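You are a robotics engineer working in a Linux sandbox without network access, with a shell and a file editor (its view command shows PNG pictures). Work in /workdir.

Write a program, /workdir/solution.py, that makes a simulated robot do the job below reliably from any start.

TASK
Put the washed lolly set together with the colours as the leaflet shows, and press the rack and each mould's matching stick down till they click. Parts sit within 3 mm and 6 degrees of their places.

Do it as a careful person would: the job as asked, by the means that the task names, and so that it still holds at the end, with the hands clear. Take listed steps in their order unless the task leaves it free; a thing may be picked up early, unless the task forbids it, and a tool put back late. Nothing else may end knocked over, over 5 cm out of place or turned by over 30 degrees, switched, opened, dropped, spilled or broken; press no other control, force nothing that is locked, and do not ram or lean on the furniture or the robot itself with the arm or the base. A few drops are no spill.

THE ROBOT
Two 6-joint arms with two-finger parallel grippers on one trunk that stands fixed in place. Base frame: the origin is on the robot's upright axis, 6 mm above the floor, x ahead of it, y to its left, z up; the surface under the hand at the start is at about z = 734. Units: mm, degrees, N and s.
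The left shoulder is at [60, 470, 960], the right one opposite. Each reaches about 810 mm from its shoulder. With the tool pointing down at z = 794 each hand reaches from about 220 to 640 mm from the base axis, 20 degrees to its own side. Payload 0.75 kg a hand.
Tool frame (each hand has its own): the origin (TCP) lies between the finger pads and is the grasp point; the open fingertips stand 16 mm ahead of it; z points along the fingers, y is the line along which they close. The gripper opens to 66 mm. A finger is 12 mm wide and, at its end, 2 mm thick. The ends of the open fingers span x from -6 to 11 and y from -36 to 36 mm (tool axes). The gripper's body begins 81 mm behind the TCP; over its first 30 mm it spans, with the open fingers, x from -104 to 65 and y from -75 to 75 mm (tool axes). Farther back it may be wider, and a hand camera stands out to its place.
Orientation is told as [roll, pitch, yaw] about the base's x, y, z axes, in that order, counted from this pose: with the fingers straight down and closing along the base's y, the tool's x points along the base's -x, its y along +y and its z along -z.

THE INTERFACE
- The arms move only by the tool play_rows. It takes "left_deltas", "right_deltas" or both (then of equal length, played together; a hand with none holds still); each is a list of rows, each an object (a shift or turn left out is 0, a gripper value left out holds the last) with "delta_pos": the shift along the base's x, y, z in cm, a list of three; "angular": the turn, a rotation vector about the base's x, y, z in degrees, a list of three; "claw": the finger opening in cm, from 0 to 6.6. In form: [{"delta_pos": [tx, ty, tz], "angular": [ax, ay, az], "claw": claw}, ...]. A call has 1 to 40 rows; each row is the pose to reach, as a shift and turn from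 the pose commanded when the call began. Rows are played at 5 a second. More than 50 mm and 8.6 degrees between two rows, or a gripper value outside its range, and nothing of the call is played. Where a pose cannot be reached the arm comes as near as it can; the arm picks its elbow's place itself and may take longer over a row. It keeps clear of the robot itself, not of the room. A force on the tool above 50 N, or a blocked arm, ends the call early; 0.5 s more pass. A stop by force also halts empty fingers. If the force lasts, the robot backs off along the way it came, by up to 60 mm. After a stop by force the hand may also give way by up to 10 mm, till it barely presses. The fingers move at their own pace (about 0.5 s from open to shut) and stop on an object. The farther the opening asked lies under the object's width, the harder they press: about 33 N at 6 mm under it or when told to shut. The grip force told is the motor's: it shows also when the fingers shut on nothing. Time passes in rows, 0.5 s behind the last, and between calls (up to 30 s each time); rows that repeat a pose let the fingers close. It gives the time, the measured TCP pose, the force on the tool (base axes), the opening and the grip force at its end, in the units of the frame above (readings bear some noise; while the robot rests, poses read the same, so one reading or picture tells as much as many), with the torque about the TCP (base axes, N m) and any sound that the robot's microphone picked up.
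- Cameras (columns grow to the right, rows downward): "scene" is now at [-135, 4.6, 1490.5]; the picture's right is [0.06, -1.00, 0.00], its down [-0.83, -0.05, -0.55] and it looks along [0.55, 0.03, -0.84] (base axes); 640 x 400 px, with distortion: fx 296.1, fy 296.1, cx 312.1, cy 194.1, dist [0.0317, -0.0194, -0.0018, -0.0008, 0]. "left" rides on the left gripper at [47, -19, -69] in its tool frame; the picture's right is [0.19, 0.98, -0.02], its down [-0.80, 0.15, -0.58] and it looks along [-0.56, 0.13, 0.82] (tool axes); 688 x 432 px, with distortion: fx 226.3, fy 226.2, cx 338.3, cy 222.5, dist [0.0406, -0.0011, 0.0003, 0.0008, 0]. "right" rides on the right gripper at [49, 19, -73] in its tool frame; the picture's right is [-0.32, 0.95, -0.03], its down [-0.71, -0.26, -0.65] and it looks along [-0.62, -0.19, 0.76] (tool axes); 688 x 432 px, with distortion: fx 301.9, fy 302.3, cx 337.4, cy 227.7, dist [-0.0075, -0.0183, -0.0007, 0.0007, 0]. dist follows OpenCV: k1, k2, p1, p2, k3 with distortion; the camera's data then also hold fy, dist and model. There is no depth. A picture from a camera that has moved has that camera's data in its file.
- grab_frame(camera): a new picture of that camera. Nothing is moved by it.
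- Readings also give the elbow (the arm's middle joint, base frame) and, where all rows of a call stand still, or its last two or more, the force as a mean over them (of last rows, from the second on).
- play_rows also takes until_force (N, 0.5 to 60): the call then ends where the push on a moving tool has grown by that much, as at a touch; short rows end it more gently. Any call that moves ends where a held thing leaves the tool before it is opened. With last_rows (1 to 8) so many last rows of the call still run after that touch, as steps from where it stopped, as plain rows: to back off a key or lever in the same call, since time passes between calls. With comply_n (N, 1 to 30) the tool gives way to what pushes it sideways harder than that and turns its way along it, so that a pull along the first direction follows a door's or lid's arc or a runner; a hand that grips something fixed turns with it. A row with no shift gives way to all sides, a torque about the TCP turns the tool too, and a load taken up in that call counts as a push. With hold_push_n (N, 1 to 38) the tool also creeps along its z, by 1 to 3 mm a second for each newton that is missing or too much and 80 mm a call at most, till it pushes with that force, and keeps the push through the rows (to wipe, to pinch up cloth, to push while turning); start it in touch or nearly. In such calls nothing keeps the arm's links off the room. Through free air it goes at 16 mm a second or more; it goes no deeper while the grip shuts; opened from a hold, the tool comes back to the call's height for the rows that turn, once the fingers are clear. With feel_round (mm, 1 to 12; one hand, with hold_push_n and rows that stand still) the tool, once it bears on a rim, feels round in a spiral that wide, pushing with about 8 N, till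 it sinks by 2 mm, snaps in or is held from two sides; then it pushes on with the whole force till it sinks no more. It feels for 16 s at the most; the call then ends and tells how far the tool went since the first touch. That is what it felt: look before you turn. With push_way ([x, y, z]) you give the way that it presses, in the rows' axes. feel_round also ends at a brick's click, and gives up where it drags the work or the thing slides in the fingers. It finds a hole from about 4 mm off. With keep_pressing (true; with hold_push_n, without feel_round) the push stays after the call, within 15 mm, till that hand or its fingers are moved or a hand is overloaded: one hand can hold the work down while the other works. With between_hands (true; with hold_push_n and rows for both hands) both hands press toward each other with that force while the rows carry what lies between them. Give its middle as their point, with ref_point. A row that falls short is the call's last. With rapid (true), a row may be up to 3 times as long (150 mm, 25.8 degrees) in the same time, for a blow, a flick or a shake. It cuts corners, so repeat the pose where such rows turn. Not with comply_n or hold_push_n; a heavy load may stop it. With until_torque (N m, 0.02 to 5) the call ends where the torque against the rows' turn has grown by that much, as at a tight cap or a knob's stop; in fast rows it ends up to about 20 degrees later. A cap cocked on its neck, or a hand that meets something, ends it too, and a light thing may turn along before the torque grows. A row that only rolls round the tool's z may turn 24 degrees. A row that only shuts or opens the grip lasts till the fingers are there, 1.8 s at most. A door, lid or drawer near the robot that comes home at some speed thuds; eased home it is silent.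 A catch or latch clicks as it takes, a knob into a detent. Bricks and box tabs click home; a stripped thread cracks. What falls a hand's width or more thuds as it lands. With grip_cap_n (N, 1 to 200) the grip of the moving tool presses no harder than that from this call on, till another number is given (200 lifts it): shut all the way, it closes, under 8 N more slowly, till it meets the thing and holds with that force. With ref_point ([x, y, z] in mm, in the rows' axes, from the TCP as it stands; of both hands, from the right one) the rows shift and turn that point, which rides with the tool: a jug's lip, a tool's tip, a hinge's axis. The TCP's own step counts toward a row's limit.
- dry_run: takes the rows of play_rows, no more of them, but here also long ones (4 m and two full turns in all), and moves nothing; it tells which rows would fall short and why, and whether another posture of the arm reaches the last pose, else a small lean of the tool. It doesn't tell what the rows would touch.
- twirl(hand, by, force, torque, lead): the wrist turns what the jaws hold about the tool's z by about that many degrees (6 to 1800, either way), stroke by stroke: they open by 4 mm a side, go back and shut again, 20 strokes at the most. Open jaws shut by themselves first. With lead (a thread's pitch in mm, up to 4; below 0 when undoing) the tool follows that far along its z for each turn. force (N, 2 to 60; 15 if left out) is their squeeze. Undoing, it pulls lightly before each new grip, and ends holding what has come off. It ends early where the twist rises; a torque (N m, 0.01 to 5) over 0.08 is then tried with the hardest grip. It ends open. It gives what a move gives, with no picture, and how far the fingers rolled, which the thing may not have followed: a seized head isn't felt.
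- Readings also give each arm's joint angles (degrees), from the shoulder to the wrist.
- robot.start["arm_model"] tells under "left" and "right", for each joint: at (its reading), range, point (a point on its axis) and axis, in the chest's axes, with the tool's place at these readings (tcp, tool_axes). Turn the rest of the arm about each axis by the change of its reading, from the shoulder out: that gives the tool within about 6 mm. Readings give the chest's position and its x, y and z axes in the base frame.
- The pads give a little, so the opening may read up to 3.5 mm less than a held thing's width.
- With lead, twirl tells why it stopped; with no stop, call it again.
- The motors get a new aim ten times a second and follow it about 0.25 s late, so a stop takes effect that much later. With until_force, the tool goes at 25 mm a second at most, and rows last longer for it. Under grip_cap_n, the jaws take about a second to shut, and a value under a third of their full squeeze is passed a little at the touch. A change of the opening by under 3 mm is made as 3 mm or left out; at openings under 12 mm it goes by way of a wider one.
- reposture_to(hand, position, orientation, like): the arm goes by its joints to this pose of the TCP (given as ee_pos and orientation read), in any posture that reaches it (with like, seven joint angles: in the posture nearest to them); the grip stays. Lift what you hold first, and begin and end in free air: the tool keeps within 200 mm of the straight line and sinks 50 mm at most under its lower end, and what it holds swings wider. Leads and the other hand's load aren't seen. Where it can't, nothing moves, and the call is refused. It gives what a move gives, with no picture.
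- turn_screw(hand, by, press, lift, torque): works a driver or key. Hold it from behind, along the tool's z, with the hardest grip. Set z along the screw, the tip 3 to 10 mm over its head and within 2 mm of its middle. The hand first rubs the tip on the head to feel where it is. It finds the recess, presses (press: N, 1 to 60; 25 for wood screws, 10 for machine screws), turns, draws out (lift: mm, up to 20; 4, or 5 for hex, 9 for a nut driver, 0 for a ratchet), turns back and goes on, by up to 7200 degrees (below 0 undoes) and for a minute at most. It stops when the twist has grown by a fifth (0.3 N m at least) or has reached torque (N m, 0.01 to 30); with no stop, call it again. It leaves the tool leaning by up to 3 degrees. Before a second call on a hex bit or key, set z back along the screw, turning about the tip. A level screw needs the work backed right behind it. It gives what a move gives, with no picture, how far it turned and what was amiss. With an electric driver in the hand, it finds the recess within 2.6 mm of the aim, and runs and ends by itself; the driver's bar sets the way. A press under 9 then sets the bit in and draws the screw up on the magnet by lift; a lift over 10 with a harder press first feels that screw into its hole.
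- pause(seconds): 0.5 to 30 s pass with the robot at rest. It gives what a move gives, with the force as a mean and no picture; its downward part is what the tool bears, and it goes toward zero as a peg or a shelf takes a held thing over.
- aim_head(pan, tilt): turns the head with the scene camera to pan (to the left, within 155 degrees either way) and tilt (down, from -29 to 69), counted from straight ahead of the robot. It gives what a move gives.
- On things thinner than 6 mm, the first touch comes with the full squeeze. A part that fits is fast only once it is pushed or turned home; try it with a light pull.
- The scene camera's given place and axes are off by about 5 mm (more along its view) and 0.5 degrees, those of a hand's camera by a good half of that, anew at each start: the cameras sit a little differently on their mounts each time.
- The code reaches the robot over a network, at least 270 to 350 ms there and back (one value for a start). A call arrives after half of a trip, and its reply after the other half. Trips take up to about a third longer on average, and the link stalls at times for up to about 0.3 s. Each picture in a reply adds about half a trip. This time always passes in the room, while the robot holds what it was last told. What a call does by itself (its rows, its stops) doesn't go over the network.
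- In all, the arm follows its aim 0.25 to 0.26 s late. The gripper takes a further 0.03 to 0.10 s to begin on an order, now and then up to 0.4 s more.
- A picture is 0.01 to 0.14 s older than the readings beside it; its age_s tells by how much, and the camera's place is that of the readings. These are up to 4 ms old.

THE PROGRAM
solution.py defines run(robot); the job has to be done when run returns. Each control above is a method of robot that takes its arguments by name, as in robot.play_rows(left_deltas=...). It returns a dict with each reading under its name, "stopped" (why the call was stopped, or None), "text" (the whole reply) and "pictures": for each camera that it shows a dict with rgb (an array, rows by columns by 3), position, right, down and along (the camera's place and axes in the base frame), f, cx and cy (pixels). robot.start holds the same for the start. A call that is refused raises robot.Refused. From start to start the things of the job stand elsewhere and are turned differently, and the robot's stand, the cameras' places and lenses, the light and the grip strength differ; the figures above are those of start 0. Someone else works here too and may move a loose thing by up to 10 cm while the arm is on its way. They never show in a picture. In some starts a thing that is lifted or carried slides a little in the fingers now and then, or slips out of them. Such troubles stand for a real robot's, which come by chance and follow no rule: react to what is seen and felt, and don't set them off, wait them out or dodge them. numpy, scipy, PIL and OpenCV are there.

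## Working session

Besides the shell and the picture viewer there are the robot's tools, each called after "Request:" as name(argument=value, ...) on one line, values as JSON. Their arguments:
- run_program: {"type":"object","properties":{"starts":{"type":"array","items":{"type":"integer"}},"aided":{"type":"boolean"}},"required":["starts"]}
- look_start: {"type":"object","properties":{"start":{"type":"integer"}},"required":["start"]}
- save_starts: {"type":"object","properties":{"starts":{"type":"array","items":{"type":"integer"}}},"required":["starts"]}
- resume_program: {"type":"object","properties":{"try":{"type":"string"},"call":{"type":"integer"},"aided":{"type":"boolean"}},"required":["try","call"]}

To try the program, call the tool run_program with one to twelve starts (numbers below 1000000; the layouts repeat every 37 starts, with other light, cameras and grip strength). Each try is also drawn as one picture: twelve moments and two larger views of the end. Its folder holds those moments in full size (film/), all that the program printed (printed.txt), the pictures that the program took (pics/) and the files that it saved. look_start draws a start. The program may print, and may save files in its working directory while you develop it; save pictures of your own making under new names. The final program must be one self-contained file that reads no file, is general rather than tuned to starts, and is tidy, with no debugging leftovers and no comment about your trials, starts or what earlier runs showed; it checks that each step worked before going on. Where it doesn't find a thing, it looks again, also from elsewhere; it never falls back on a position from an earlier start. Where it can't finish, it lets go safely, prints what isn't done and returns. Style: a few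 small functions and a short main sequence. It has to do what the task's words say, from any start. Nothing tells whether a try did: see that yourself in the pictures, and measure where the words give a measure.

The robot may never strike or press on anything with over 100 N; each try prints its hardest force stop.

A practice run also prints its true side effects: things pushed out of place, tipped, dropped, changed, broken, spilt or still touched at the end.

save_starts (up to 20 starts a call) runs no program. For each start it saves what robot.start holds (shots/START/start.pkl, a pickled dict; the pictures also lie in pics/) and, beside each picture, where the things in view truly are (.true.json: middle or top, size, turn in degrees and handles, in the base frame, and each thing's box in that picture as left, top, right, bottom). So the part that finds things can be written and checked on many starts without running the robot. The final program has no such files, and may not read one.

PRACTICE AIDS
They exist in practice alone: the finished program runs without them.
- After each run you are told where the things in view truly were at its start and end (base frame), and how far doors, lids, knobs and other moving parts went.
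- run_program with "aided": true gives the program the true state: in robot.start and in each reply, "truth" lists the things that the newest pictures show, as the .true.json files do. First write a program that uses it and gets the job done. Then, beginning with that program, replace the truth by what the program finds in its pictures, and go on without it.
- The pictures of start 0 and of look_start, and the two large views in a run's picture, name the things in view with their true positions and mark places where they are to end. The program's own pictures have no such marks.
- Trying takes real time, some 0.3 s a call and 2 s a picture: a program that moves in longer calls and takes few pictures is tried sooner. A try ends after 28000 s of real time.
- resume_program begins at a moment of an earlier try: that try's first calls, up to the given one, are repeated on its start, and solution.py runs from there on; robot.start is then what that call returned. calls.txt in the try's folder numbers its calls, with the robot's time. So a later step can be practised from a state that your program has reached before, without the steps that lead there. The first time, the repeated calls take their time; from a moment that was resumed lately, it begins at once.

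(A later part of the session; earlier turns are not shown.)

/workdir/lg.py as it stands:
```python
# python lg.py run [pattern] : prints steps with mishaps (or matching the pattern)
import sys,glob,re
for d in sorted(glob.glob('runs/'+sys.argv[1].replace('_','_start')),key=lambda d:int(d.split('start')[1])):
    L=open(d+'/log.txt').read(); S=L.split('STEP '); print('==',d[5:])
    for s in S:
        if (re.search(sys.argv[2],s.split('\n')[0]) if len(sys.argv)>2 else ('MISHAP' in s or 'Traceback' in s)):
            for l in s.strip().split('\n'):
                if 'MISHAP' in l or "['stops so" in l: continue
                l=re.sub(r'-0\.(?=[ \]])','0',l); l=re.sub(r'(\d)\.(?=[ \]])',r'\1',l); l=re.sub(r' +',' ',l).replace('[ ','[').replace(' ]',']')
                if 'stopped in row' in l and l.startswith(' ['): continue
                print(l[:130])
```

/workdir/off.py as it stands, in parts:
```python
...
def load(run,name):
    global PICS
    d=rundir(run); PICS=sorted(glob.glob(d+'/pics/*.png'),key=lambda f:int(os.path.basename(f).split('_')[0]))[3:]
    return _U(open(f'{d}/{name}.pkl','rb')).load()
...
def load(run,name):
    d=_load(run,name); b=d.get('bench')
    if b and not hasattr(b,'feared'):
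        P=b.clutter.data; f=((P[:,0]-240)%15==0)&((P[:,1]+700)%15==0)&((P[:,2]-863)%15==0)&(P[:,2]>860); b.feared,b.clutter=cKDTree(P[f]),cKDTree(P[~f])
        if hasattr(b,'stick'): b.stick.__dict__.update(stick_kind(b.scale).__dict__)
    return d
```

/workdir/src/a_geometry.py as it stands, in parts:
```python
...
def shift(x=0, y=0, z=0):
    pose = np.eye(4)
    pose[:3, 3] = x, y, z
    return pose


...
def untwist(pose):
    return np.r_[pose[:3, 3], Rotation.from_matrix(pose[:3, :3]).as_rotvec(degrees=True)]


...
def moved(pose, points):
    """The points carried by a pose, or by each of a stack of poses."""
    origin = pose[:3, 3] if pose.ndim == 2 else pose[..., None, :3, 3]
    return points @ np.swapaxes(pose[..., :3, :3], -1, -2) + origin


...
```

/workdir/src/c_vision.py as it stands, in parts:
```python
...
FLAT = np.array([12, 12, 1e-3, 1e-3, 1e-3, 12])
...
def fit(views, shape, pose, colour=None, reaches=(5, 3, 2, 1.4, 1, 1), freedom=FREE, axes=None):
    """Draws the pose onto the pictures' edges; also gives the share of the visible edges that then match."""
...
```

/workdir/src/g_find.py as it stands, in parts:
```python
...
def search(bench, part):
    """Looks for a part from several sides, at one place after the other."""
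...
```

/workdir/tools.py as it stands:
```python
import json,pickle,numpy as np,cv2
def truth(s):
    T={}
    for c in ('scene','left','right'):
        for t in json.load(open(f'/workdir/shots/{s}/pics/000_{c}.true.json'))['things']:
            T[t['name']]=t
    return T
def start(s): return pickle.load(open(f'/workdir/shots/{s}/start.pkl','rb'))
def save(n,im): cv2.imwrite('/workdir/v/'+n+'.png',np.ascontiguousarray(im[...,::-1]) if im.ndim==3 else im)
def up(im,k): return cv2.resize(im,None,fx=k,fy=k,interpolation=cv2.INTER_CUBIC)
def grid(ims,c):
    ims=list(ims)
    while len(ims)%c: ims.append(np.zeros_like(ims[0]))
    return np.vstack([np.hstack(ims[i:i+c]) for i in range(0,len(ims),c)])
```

```bash
cd /workdir; ls old; grep -h "out of reach\|stopped in row" runs/0*/log.txt | sed 's/[0-9.]\+/N/g' | cut -c1-330 | sort | uniq -c | sort -rn | head -12; sed -n 135,175p runs/029_start13/log.txt | cut -c1-130; ls runs/029_start13/see*rack.pkl | tr '\n' ' ' | sed 's/runs.029_start13.//g'
```

```text
cal.py
dbg.py
e1.py
e10.py
e11.py
e12.py
e13.py
e14.py
e15.py
e16.py
e2.py
e3.py
e4.py
e5.py
e6.py
e7.py
e8.py
e9.py
kin.py
lib0.py
lib1.py
mkcal.py
obs.pkl
parts.pkl
rackfits.pkl
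src1
src_v1
src_v2
src_v3
src_v4
vis0.py
vis1.py
x0.py
x1.py
x2.py
x3.py
x4.py
x5.py
x6.py
      6 the rack's tabs are out of reach
      4 the left arm stopped: stopped in row N (left hand): the held thing left the tool; the commanded pose is now the measured one
      4    [N tN] stopped in row N (left hand): the held thing left the tool; the commanded pose is now the measured one ['stopped in row N (left hand): the held thing left the tool; the commanded pose is now the measured one']
      3    [N tN] stopped in row N (right hand): the force on the tool passed its limit at N N (the readings are from after the stop); the commanded pose is now the measured one ['stops so far: N, the hardest at N N', 'stopped in row N (right hand): the force on the tool passed its limit at N N (the readings are from after the stop); th
      2 the right arm stopped: stopped in row N (right hand): the force on the tool passed its limit at N N (the readings are from after the stop); the commanded pose is now the measured one
      2    [N tN] None ["right hand out of reach, approached as far as the arm can: row N (row N: the arm would meet the robot's body; short by N mm and N degrees)"]
      1 the right arm stopped: stopped in row N (right hand): the held thing left the tool; the commanded pose is now the measured one
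      1 the right arm stopped: out of reach
      1 l t N aim [N  N N] err [-N  N   N] dq [ N  N -N  N  N  N] F [-N  N  N] w N None ['left hand out of reach, approached as far as the arm can: row N (row N: the arm is stretched; short by N mm and N degrees)']
      1    [N tN] stopped in row N (right hand): the held thing left the tool; the commanded pose is now the measured one ['stopped in row N (right hand): the held thing left the tool; the commanded pose is now the measured one']
      1    [N tN] stopped in row N (right hand): the force on the tool passed its limit at N N (the readings are from after the stop); the commanded pose is now the measured one ['stopped in row N (right hand): the force on the tool passed its limit at N N (the readings are from after the stop); the commanded pose is now the measured on
      1    [N tN] stopped in row N (left hand): the held thing left the tool; the commanded pose is now the measured one ['heard: thud', 'stopped in row N (left hand): the held thing left the tool; the commanded pose is now the measured one']
  see green stick 2 0.8 [-0.6 -0.5  1.2 -3.5  0.1 -3.5] 406
  see green stick 3 0.81 [ 0.1  0.1 -0.3  1.4 -0.5 -0.8] 408
  shut right green stick 11.3 12.7 0 [ 0.7  0.1 -1.   0.2  0.   0. ] 411 995.0
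  see rack 2 0.99 [-0.4  0.3  0.   0.   0.  -0. ] 417
  see green stick 2 0.83 [ 0.3  0.3 -1.5  1.2  1.3  0.4] 417
  down [-0.2  1.2  0.9  0.2  0.2 -0. ] [4.2 5.9 5.8]
   [422 t1018.9] None ['heard: snap']
  pressed True [-0.7  1.5 -0.1  0.2  0.2 -0. ] [-3.1 -5.7  4.9]
  see rack 2 0.98 [ 0.1 -0.2 -0.   0.   0.  -0. ] 427
  see green stick 2 1.0 [ 0.1 -0.   0.4 -0.1 -0.  -0.2] 427
SEATED green stick [-0.5  1.2  0.3  0.1  0.2 -0.3] 427 1024.1
STEP put_in yellow stick 427 1024.1
 pick yellow stick right 25.3 1601 [  -0.3    0.5   -0.8  283.5 -236.9  774.7]
  see yellow stick 1 0.94 [-0.2  0.1 -0.2  0.  -0.1 -0. ] 429
  see yellow stick 1 0.93 [ 0.3  0.  -0.1 -0.   0.   0. ] 431
  shut right yellow stick 7.0 8.2 0 [-0.9  0.   0.4  0.3  0.  -0.4] 433 1042.6
 meet 8.7 10 [0.2 1.  0.1]
  see yellow stick 2 0.93 [-0.5  0.2  0.6 -0.2 -0.9  0.5] 438
  see yellow stick 3 0.95 [-0.  -0.1 -0.1 -0.1  0.2  0.3] 440
  shut left yellow stick 11.3 12.7 0 [ 0.8  0.6 -0.5  0.   0.3 -0.1] 442 1060.5
  see rack 2 0.73 [-2.   0.9  0.   0.   0.  -0.1] 449
  see yellow stick 2 0.97 [-0.2  0.4 -0.3  0.1  0.3 -0.6] 449
  down [ 1.8  0.7  6.3  0.2 -0.6  0.1] [ 0.3 -2.2 12.7]
   [461 t1104.2] None ['heard: pop']
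   [464 t1108.0] None ['heard: snap']
  pressed True [-3.6  0.5  1.9  0.   0.1  0.4] [-6.9 11.6  6.4]
  see rack 2 0.75 [ 1.  -0.   0.  -0.  -0.   0.1] 468
  see yellow stick 2 0.71 [-2.1  0.2  1.4  0.2 -0.2  0.8] 468
SEATED yellow stick [-6.8  0.8  3.3  0.2 -0.1  1.1] 468 1111.7
the yellow stick doesn't sit right
  ^MISHAP 468 1111.7
  search yellow stick [327.   69.  818.3] 3 0.93 [ -0.    0.2   1.  327.2  64.9 826.2] 477
SEATED yellow stick [-3.2  0.9  4.9  0.5 -9.5  0.2] 477 1132.4
 pick yellow stick left 9.6 10 [  0.   -0.2  -1.  327.   66.5 853.4]
  see yellow stick 1 0.95 [-0.1 -0.4  0.  -0.1 -0.  -0.6] 479
  see yellow stick 1 0.96 [-0.6 -0.1  0.1 -0.  -0.  -0.1] 481
  shut left yellow stick 11.3 12.7 0 [-0.9  1.2 -0.3  0.1  0.3  0.1] 483 1146.2
  see rack 2 0.75 [-0.4  0.  -0.  -0.  -0.   0.1] 488
  see yellow stick 2 0.97 [-0.5 -0.1 -1.2  0.4 -0.2 -0.6] 488
  down [ 1.7  1.4  6.5  0.4 -0.4 -0. ] [-1.2  0.1 13.6]
  pressed True [ 1.7  1.4  6.5  0.4 -0.4 -0. ] [-1.2  0.1 13.6]
see120rack.pkl see123rack.pkl see132rack.pkl see136rack.pkl see148rack.pkl see152rack.pkl see170rack.pkl see172rack.pkl see184rack.pkl see188rack.pkl see202rack.pkl see214rack.pkl see221rack.pkl see233rack.pkl see241rack.pkl see254rack.pkl see262rack.pkl see278rack.pkl see288rack.pkl see308rack.pkl see320rack.pkl see333rack.pkl see340rack.pkl see375rack.pkl see384rack.pkl see417rack.pkl see427rack.pkl see449rack.pkl see468rack.pkl see488rack.pkl see496rack.pkl see518rack.pkl see531rack.pkl see557rack.pkl see564rack.pkl see599rack.pkl see677rack.pkl see694rack.pkl see727rack.pkl see746rack.pkl see777rack.pkl see787rack.pkl 
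```

```bash
cd /workdir && for k in "rack" "stand"; do grep -h "  see $k " runs/02[789]*/log.txt | awk '{printf "%s %.2f\n",$3,int($4*20)/20}' | sort | uniq -c | tr '\n' ';' | tr -s ' '; echo; done; cat > t28.py <<'E'
from off import *
import re
for run,ns in (('029_13',(449,468,488,496,518,599,677)),):
  for n in ns:
    d=load(run,f'see{n}rack'); V,sh,st=d['views'],d['shape'],d['start']; fr=d.get('freedom',FLAT)
    axes=shift(*moved(st,sh.middle)); out=[]
    t=time.time()
    for r in ((8,5,4,3),(14,10,8,5,4,3)):
        p,m=fit(V,sh,st,None,(*r,1.9,1.9,1.5,1.5),fr,axes); out.append((untwist(inv(st)@p)[:2].round(1),round(m,2)))
    for x,y in ((9,0),(-9,0),(0,9),(0,-9)):
        p,m=fit(V,sh,st@shift(x,y),None,(5,3,1.9,1.9,1.5,1.5),fr,axes); out.append((untwist(inv(st)@p)[:2].round(1),round(m,2)))
    print(n,*[f'{a}{b}' for a,b in out],round(time.time()-t,1))
E
OMP_NUM_THREADS=1 python t28.py; python lg.py 029_7 | head -30
```

```text
 3 1 0.90; 51 1 0.95; 2 1 1.00; 2 2 0.65; 3 2 0.70; 3 2 0.75; 1 2 0.80; 3 2 0.85; 56 2 0.90; 243 2 0.95; 2 2 1.00;
 1 2 0.80; 3 2 0.85; 13 2 0.90; 5 2 0.95;
449 [-2.   0.9]0.73 [-4.8  0.9]0.67 [7.8 0.9]0.56 [-9.5  0.9]0.92 [-0.8  7.3]0.59 [-1.7 -4.9]0.66 0.2
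468 [ 1. -0.]0.75 [-7. -0.]0.92 [10.3 -0. ]0.56 [-7.1 -0. ]0.94 [1.1 5.9]0.57 [-0.2 -5.2]0.64 0.2
488 [-0.5  0. ]0.74 [-8.2 -0. ]0.88 [9.6 0.1]0.6 [-8.3 -0. ]0.89 [0.7 9. ]0.51 [-0.4 -5.6]0.62 0.1
496 [0.5 0.2]0.75 [-7.8  0.3]0.91 [9.8 0.3]0.56 [-7.9  0.3]0.92 [1.  6.2]0.53 [-1.1 -5.1]0.67 0.1
518 [-2.6 -0.3]0.68 [-4.2 -0.3]0.73 [ 9.3 -0.3]0.6 [-8.3 -0.4]0.9 [0.6 8.6]0.52 [-1.4 -5.7]0.64 0.2
599 [-0.7 -0.1]0.81 [-0.7 -0.1]0.81 [ 9.6 -0.1]0.74 [-9.4 -0.1]0.98 [-0.7  7.1]0.59 [-0.6 -4.1]0.66 0.2
677 [ 0.3 -0.3]0.68 [-8.  -0.4]0.95 [10.7 -0.3]0.62 [-8.  -0.4]0.95 [-0.2  9.7]0.52 [ 0.1 -9.2]0.65 0.3
== 029_start7
seat_rack rack 102 203.4
 pick rack right 10.3 10 [0 0 -1 330.7 -152.7 771.8]
 see rack 1 0.99 [-0.2 0.2 0 0 0 0] 104
 see rack 1 0.99 [0.2 -0.2 0 0 0 0] 106
 shut right rack 7.0 6.8 0 [-0.5 -0.1 0.1 0 0.2 -0.1] 109 253.4
 see stand 2 0.96 [0.3 0.1 0 0 0 0] 114
 see rack 2 0.97 [0.2 0 -0.2 -0.1 0.3 -0.1] 114
 see stand 2 0.91 [0 0 0 0 0 -0.1] 125
 see rack 2 0.98 [-0.3 -0.1 -0.5 0.1 0.2 -0.1] 125
 see rack 2 0.98 [0.3 1 -0.4 0.7 0.2 0.6] 133
 rack [4.5 0.1 12 0 -0.8 0.9] [2.9 1.5 16.2]
 see rack 2 0.98 [0.1 0.6 0.4 0.7 -0.1 0.2] 136
 rack [4.6 0 13.6 -0.1 -1.6 0.9] [7.3 5.7 17.5]
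 see rack 2 0.98 [-0.1 0.6 0.2 0.9 0 0.2] 139
 rack [4.6 0 12.7 0 -1.1 0.9] [5.4 3.1 16.8]
 see rack 2 0.98 [0 0.1 -0.1 0.3 0 -0.1] 142
 rack [5.4 -1.4 12.8 0 -1.2 0.7] [2.9 2.9 15.7]
 see rack 2 0.99 [-0.3 -0.1 -0.2 0.4 0.1 0] 145
 rack [5.5 -2.2 12.3 -0.1 -0.9 0.6] [-1 -1.2 13.9]
the rack doesn't go onto the pegs
 see stand 2 0.96 [0.5 -0.9 0 0 0 0.1] 152
 see rack 2 0.98 [-0.1 -0.2 0.1 0.3 0 -0.3] 152
 see stand 2 0.94 [0 0 0 0 0 0] 157
 see rack 2 0.99 [0.1 -0.3 0.2 0 0 -0.2] 157
 see rack 2 0.98 [0.1 0 -0.2 0.3 0.1 0.1] 167
 rack [2 -1.7 11.3 -0.2 -0.6 0.3] [0.6 -1 20.9]
 see rack 2 0.99 [-0.4 -0.3 0.4 0.7 -0.1 0] 170
 rack [-0.6 0.2 2.2 0.4 -0.6 0] [1 -0.3 5.5]
 see rack 2 0.98 [0.5 -0.4 1.7 0 0 0.1] 174
```

```bash
cd /workdir && python cj.py 029_7 111 134; python cj.py 029_7 152 168; python cj.py 029_31 214 226
```

```text
111 r 11 p [ 499 -190  864] q [  31.9   39.2   68.5    1.9   72.7 -128.9] trail [ 0.2  0.4  1.2 -0.1 -0.8  0.1] F [-12  -7  -2] 7.0
112 l 23 p [466  23 909] q [ 41.8  34.1  76.7  28.9  40.2 -38.1] trail [-0.   0.4  0.6 -0.5  0.3  0.4] F [-5  5  2] 66.1
115 r 4 p [ 502 -193  847] q [  31.5   41.    68.5    1.6   71.3 -128.8] trail [ 0.1  0.7 -0.3 -0.1  0.1  0.1] F [1 0 2] 7.0
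116 r 2 p [ 500 -192  846] q [  31.7   41.    68.9    1.7   71.  -128.9] trail [-0.   0.7 -0.1 -0.4 -0.2  0.1] F [-1 -1  1] 7.0
117 r 2 p [ 500 -190  846] q [  31.7   41.    68.9    2.1   70.8 -128.8] trail [ 0.3  0.7 -0.1 -0.3 -0.4  0.2] F [3 2 2] 7.0
118 r 2 p [ 500 -193  846] q [  31.4   41.    68.8    2.    71.5 -128.9] trail [ 0.2  0.7  1.  -0.1 -0.6  0.3] F [-13  -6  -1] 7.0
119 r 2 p [ 500 -193  848] q [  31.5   40.9   68.5    1.9   71.7 -129. ] trail [-0.1  0.7  0.9 -0.1 -0.4  0.2] F [-12  -8  -2] 7.0
120 r 2 p [ 502 -191  848] q [  31.6   41.1   68.1    1.9   71.7 -129.1] trail [-0.   0.9  0.4 -0.1  0.1  0.1] F [-11  -7  -1] 7.0
121 r 2 p [ 502 -191  848] q [  31.6   41.1   68.1    1.9   71.7 -129.1] trail [-0.   0.9  0.4 -0.1 -0.6 -0.1] F [-6 -4  0] 7.0
122 r 2 p [ 499 -193  845] q [  31.5   41.2   68.7    2.    71.8 -128.9] trail [ 0.2  0.9  0.  -0.3 -0.6  0. ] F [4 2 1] 7.0
123 r 2 p [ 499 -192  844] q [  31.5   41.1   69.     2.3   71.  -129.1] trail [ 0.2  0.9  0.3 -0.3 -0.4  0.3] F [1 1 1] 7.0
126 r 2 p [ 501 -193  845] q [  31.5   40.6   69.7    1.8   70.  -129. ] trail [-0.1  3.3  0.3 -0.2 -0.4  0.1] F [15  8 -3] 7.0
127 r 2 p [ 501 -192  845] q [  31.5   40.5   70.     2.    69.6 -129. ] trail [-0.1  3.1  0.5 -0.4 -0.7  0. ] F [13  8 -4] 7.0
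128 r 2 p [ 499 -191  845] q [  31.6   40.4   70.     2.4   69.9 -129. ] trail [-0.1  3.   0.5  0.1 -1.  -0.1] F [ 9  6 -5] 7.0
129 r 2 p [ 498 -194  845] q [  31.6   40.4   70.1    1.7   70.2 -128.8] trail [-0.1  3.   0.6 -0.1 -0.7 -0. ] F [ 3  1 -6] 7.0
130 r 2 p [ 500 -192  845] q [  31.7   40.4   70.1    1.8   69.7 -128.7] trail [-0.   3.   0.6 -0.3 -0.3  0. ] F [ 6  4 -4] 7.0
131 r 7 p [ 502 -189  841] q [  31.7   40.8   70.1    2.    68.3 -129.1] trail [ 0.3 -0.5  0.1 -0.2  0.1 -0. ] F [ 3  2 16] 7.0
134 r 6 p [ 502 -189  841] q [  31.7   40.    71.6    2.    66.5 -128.9] trail [ 0.2 -0.2 -0.4  0.4 -0.1 -0.8] F [ 7  6 18] 7.0
153 r 4 p [ 500 -193  846] q [  32.4   38.9   72.7   -0.5   66.6 -126.5] trail [-0.1  0.3  0.4  0.1 -0.6 -0. ] F [2 1 3] 7.0
154 r 2 p [ 501 -193  846] q [  32.4   39.    72.4   -0.9   66.7 -126.4] trail [-0.1  0.4  1.2 -0.2 -0.5  0.2] F [-11  -7  -2] 7.0
155 r 2 p [ 502 -192  846] q [  32.4   39.1   72.2   -0.6   66.6 -126.8] trail [-0.2  0.6  1.  -0.3 -0.6 -0. ] F [-6 -5  1] 7.0
158 r 2 p [ 500 -192  843] q [  32.4   39.1   72.9   -0.5   66.1 -126.9] trail [-0.2  0.5  0.5 -0.2 -0.8  0. ] F [3 1 3] 7.0
159 r 2 p [ 499 -193  843] q [  32.4   39.2   72.7   -0.6   66.6 -126.8] trail [-0.2  3.   0.4 -0.1 -0.3 -0.1] F [-2 -1 -5] 7.0
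160 r 2 p [ 499 -192  844] q [  32.5   39.2   72.7   -0.7   66.6 -126.7] trail [-0.1  3.   0.3 -0.2  0.1  0. ] F [-2 -2 -5] 7.0
161 r 2 p [ 502 -192  844] q [  32.4   39.1   72.7   -0.7   65.8 -126.8] trail [ 0.1  2.9  0.4 -0.1 -0.3  0.2] F [ 5  4 -4] 7.0
162 r 2 p [ 502 -192  844] q [  32.4   39.1   72.7   -0.7   65.8 -126.8] trail [ 0.1  2.9  0.3 -0.1 -0.9  0.2] F [10  6 -3] 7.0
163 r 2 p [ 500 -193  844] q [  32.4   39.2   72.7   -0.6   66.4 -126.9] trail [ 0.1  2.9  0.3 -0.1 -0.5  0.1] F [ 9  5 -4] 7.0
164 r 2 p [ 501 -192  844] q [  32.4   39.1   72.9   -0.7   66.  -126.9] trail [ 0.1  2.9  0.4 -0.1 -0.2  0.1] F [ 5  3 -4] 7.0
165 r 7 p [ 503 -191  840] q [  32.4   39.4   73.    -0.6   64.8 -127.1] trail [ 0.  -0.6  0.  -0.3  0.4 -0.3] F [ 1 -1 21] 7.0
168 r 6 p [ 500 -193  830] q [  32.5   39.6   74.7   -0.8   63.  -126.6] trail [-0.1  0.3  0.2 -0.  -0.4  0. ] F [1 0 6] 7.0
214 l 5 p [593 209 828] q [ 32.8  61.9  34.4 -20.5  84.4 -90. ] trail [ 0.1 -0.2  1.4  0.4 -0.6 -0.1] F [ 3 -4  4] 44.2
216 l 4 p [599 217 802] q [ 31.9  64.8  33.8 -20.8  82.6 -89.7] trail [ 0.1  0.9  0.   0.4  0.4 -0.3] F [-14   8   2] 44.2
217 l 2 p [601 216 802] q [ 31.9  64.8  33.9 -20.8  82.  -89.4] trail [-0.2  0.9  0.1  0.4  0.   0.1] F [ 6 -3  1] 44.2
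218 l 2 p [600 217 805] q [ 32.   64.7  33.5 -21.2  82.8 -89.4] trail [-0.1  0.9  1.2  0.1 -0.5  0.3] F [-12   9   0] 44.2
219 l 2 p [600 217 805] q [ 32.   64.7  33.5 -21.2  82.8 -89.4] trail [-0.1  0.9  1.2  0.2 -0.5  0.3] F [-12   7   0] 44.2
220 l 2 p [602 215 810] q [ 32.1  64.7  32.6 -21.3  83.1 -89.4] trail [-0.1  0.8  0.3  0.2 -0.2  0.3] F [-10   8   1] 44.2
221 l 2 p [598 219 803] q [ 32.   64.7  34.1 -21.3  83.  -89.6] trail [-0.1  0.7  0.7 -0.2 -0.4  0.3] F [-15   9   1] 44.2
222 l 2 p [602 214 810] q [ 32.2  65.   31.9 -21.3  83.5 -89.7] trail [-0.   1.   0.  -0.2  0.1  0.1] F [-6  4  1] 44.2
223 l 2 p [598 217 802] q [ 32.   65.4  32.5 -20.9  83.8 -89.7] trail [ 0.1  1.3 -0.5  0.   0.2  0.2] F [ 3 -1  1] 44.2
224 l 2 p [599 217 797] q [ 32.   65.5  33.5 -21.2  82.4 -89.8] trail [ 0.1  1.4  0.5  0.3 -0.4  0.1] F [ 8 -6  0] 44.2
225 l 2 p [599 217 797] q [ 32.   65.5  33.5 -21.2  82.4 -89.8] trail [ 0.1  1.4  0.5  0.3 -0.4  0.1] F [ 2 -1  0] 28.1
226 l 6 p [602 216 871] q [ 32.   61.8  26.7 -21.1  91.1 -92.5] trail [ 0.1  3.1  0.6 -0.1 -0.4  0.5] F [-2  2 -5] 28.1
```

```bash
cd /workdir && grep -c "^  rack \[" runs/02[5-9]*/log.txt | sed 's/runs.//;s/.log.txt//;s/start//' | tr '\n' ' '; echo; grep -h "^  down" runs/029*/log.txt | wc -l; grep -h -A0 "^  shut" runs/029*/log.txt | python -c "
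import sys,re,numpy as np
S=np.array([[float(x) for x in re.search(r'\[(.*)\]',l).group(1).split()] for l in sys.stdin]); n=np.linalg.norm(S[:,:3],axis=1); print(len(n),np.sort(n)[-15:].round(1))"; python lg.py 029_22 | head -40
```

```text
025_1:1 025_13:1 025_19:1 025_22:1 025_26:1 025_30:1 025_33:1 025_34:0 025_35:0 025_4:1 029_1:1 029_13:1 029_22:1 029_26:3 029_31:1 029_34:1 029_35:1 029_5:1 029_6:1 029_7:7 
135
== 029_start22
put_in red mould 314 712.5
 pick red mould left 40.7 95 [0.3 0.1 -0.9 633.4 201.5 814.2]
 see red mould 1 0.95 [-0.3 -0.2 0 0 0 -1.4] 316
 see red mould 1 0.95 [0 0.4 0 0 0 0] 318
 shut left red mould 58.2 52.5 0 [-0.2 -1.1 -0.9 -0.3 0 -0.1] 322 732.0
the fingers have missed the red mould
 search red mould [639.9 203.3 767.1] 3 0.92 [0 0 1 640.9 202.8 736.3] 331
 pick red mould left 42.4 311 [0.5 0 -0.9 638.3 202.1 815.8]
 see red mould 1 0.98 [1.2 -0.1 0 0 0 -0.1] 334
 see red mould 1 0.98 [0 0 0 0 0 0.2] 336
 shut left red mould 57.6 50.6 15 [1.2 -0.6 -1.7 -0.2 0.3 -0.2] 338 766.4
the fingers have missed the red mould
 search red mould [640.2 203.3 767.1] 3 0.93 [0 0 1 641.9 204.1 737.1] 347
 pick red mould left 45.6 79 [0.5 0 -0.9 633.7 203.5 813.6]
 see red mould 1 0.99 [0 0.1 0 0 0 -0.2] 349
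 see red mould 1 0.96 [0.2 0.4 0 0 0 0] 351
 shut left red mould 57.9 50.6 15 [-2.3 0 -0.4 -0.2 -0.3 -0.3] 353 795.8
the fingers have missed the red mould
 search red mould [641.1 203.7 767.1] 3 0.95 [0 0 1 643.6 204.3 736.7] 362
 pick red mould left 48.9 113 [0.4 0.3 -0.9 636.8 199.6 813.2]
 see red mould 1 1.0 [-0.7 -0.2 0 0 0 0.1] 364
 see red mould 1 0.98 [0.2 0 0 0 0 -0.5] 366
 shut left red mould 48.3 51.7 0 [-1.5 -1.4 -0.9 0.4 -0.5 -0.2] 368 825.1
 see rack 2 0.94 [-0.1 -0.5 0 0 0 -0.2] 374
 see red mould 2 0.93 [0.9 -0.7 0.2 0.8 -0.7 -10.6] 374
 down [1 -2.3 2.8 -0.5 -0.1 0] [0.6 -0.2 6.8]
 see rack 2 0.94 [-0.4 0.7 0 0 0 0] 388
 see red mould 2 0.94 [-0.1 0.6 -2.8 0 0 -1.3] 388
SEATED red mould [0.4 -0.5 0 -0.5 -0.1 -1.3] 388 863.1
put_in orange stick 388 863.1
 pick orange stick right 22.8 446 [0.6 0 -0.8 537.5 -150.6 775.6]
 see orange stick 1 0.96 [0.3 -0.2 -0.5 0 0.1 0] 390
 see orange stick 1 0.96 [0 -0.1 -0.2 0 -0.1 0] 392
 shut right orange stick 7.0 8.3 0 [0 -1.9 0.1 0.2 -0.2 0.2] 394 886.1
 meet 9.3 1162 [0.1 0.8 0.6]
 LAG right [5.1 -7.5 2.7] 18 [0.8 -5.6 3.3] 396
 see orange stick 2 0.59 [1.5 -7.6 -0.8 4.5 -5 -1.2] 399
the orange stick is not where it was
 search orange stick [415.6 -7.5 934.7] 3 0.91 [0.1 0.8 0.5 411 -2.3 930.5] 407Traceback (most recent call last):
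  File "<string>", line 3, in <module>
    S=np.array([[float(x) for x in re.search(r'\[(.*)\]',l).group(1).split()] for l in sys.stdin]); n=np.linalg.norm(S[:,:3],axis=1); print(len(n),np.sort(n)[-15:].round(1))
                                   ^^^^^^^^^^^^^^^^^^^^^^^^^^^^^^
AttributeError: 'NoneType' object has no attribute 'group'
```

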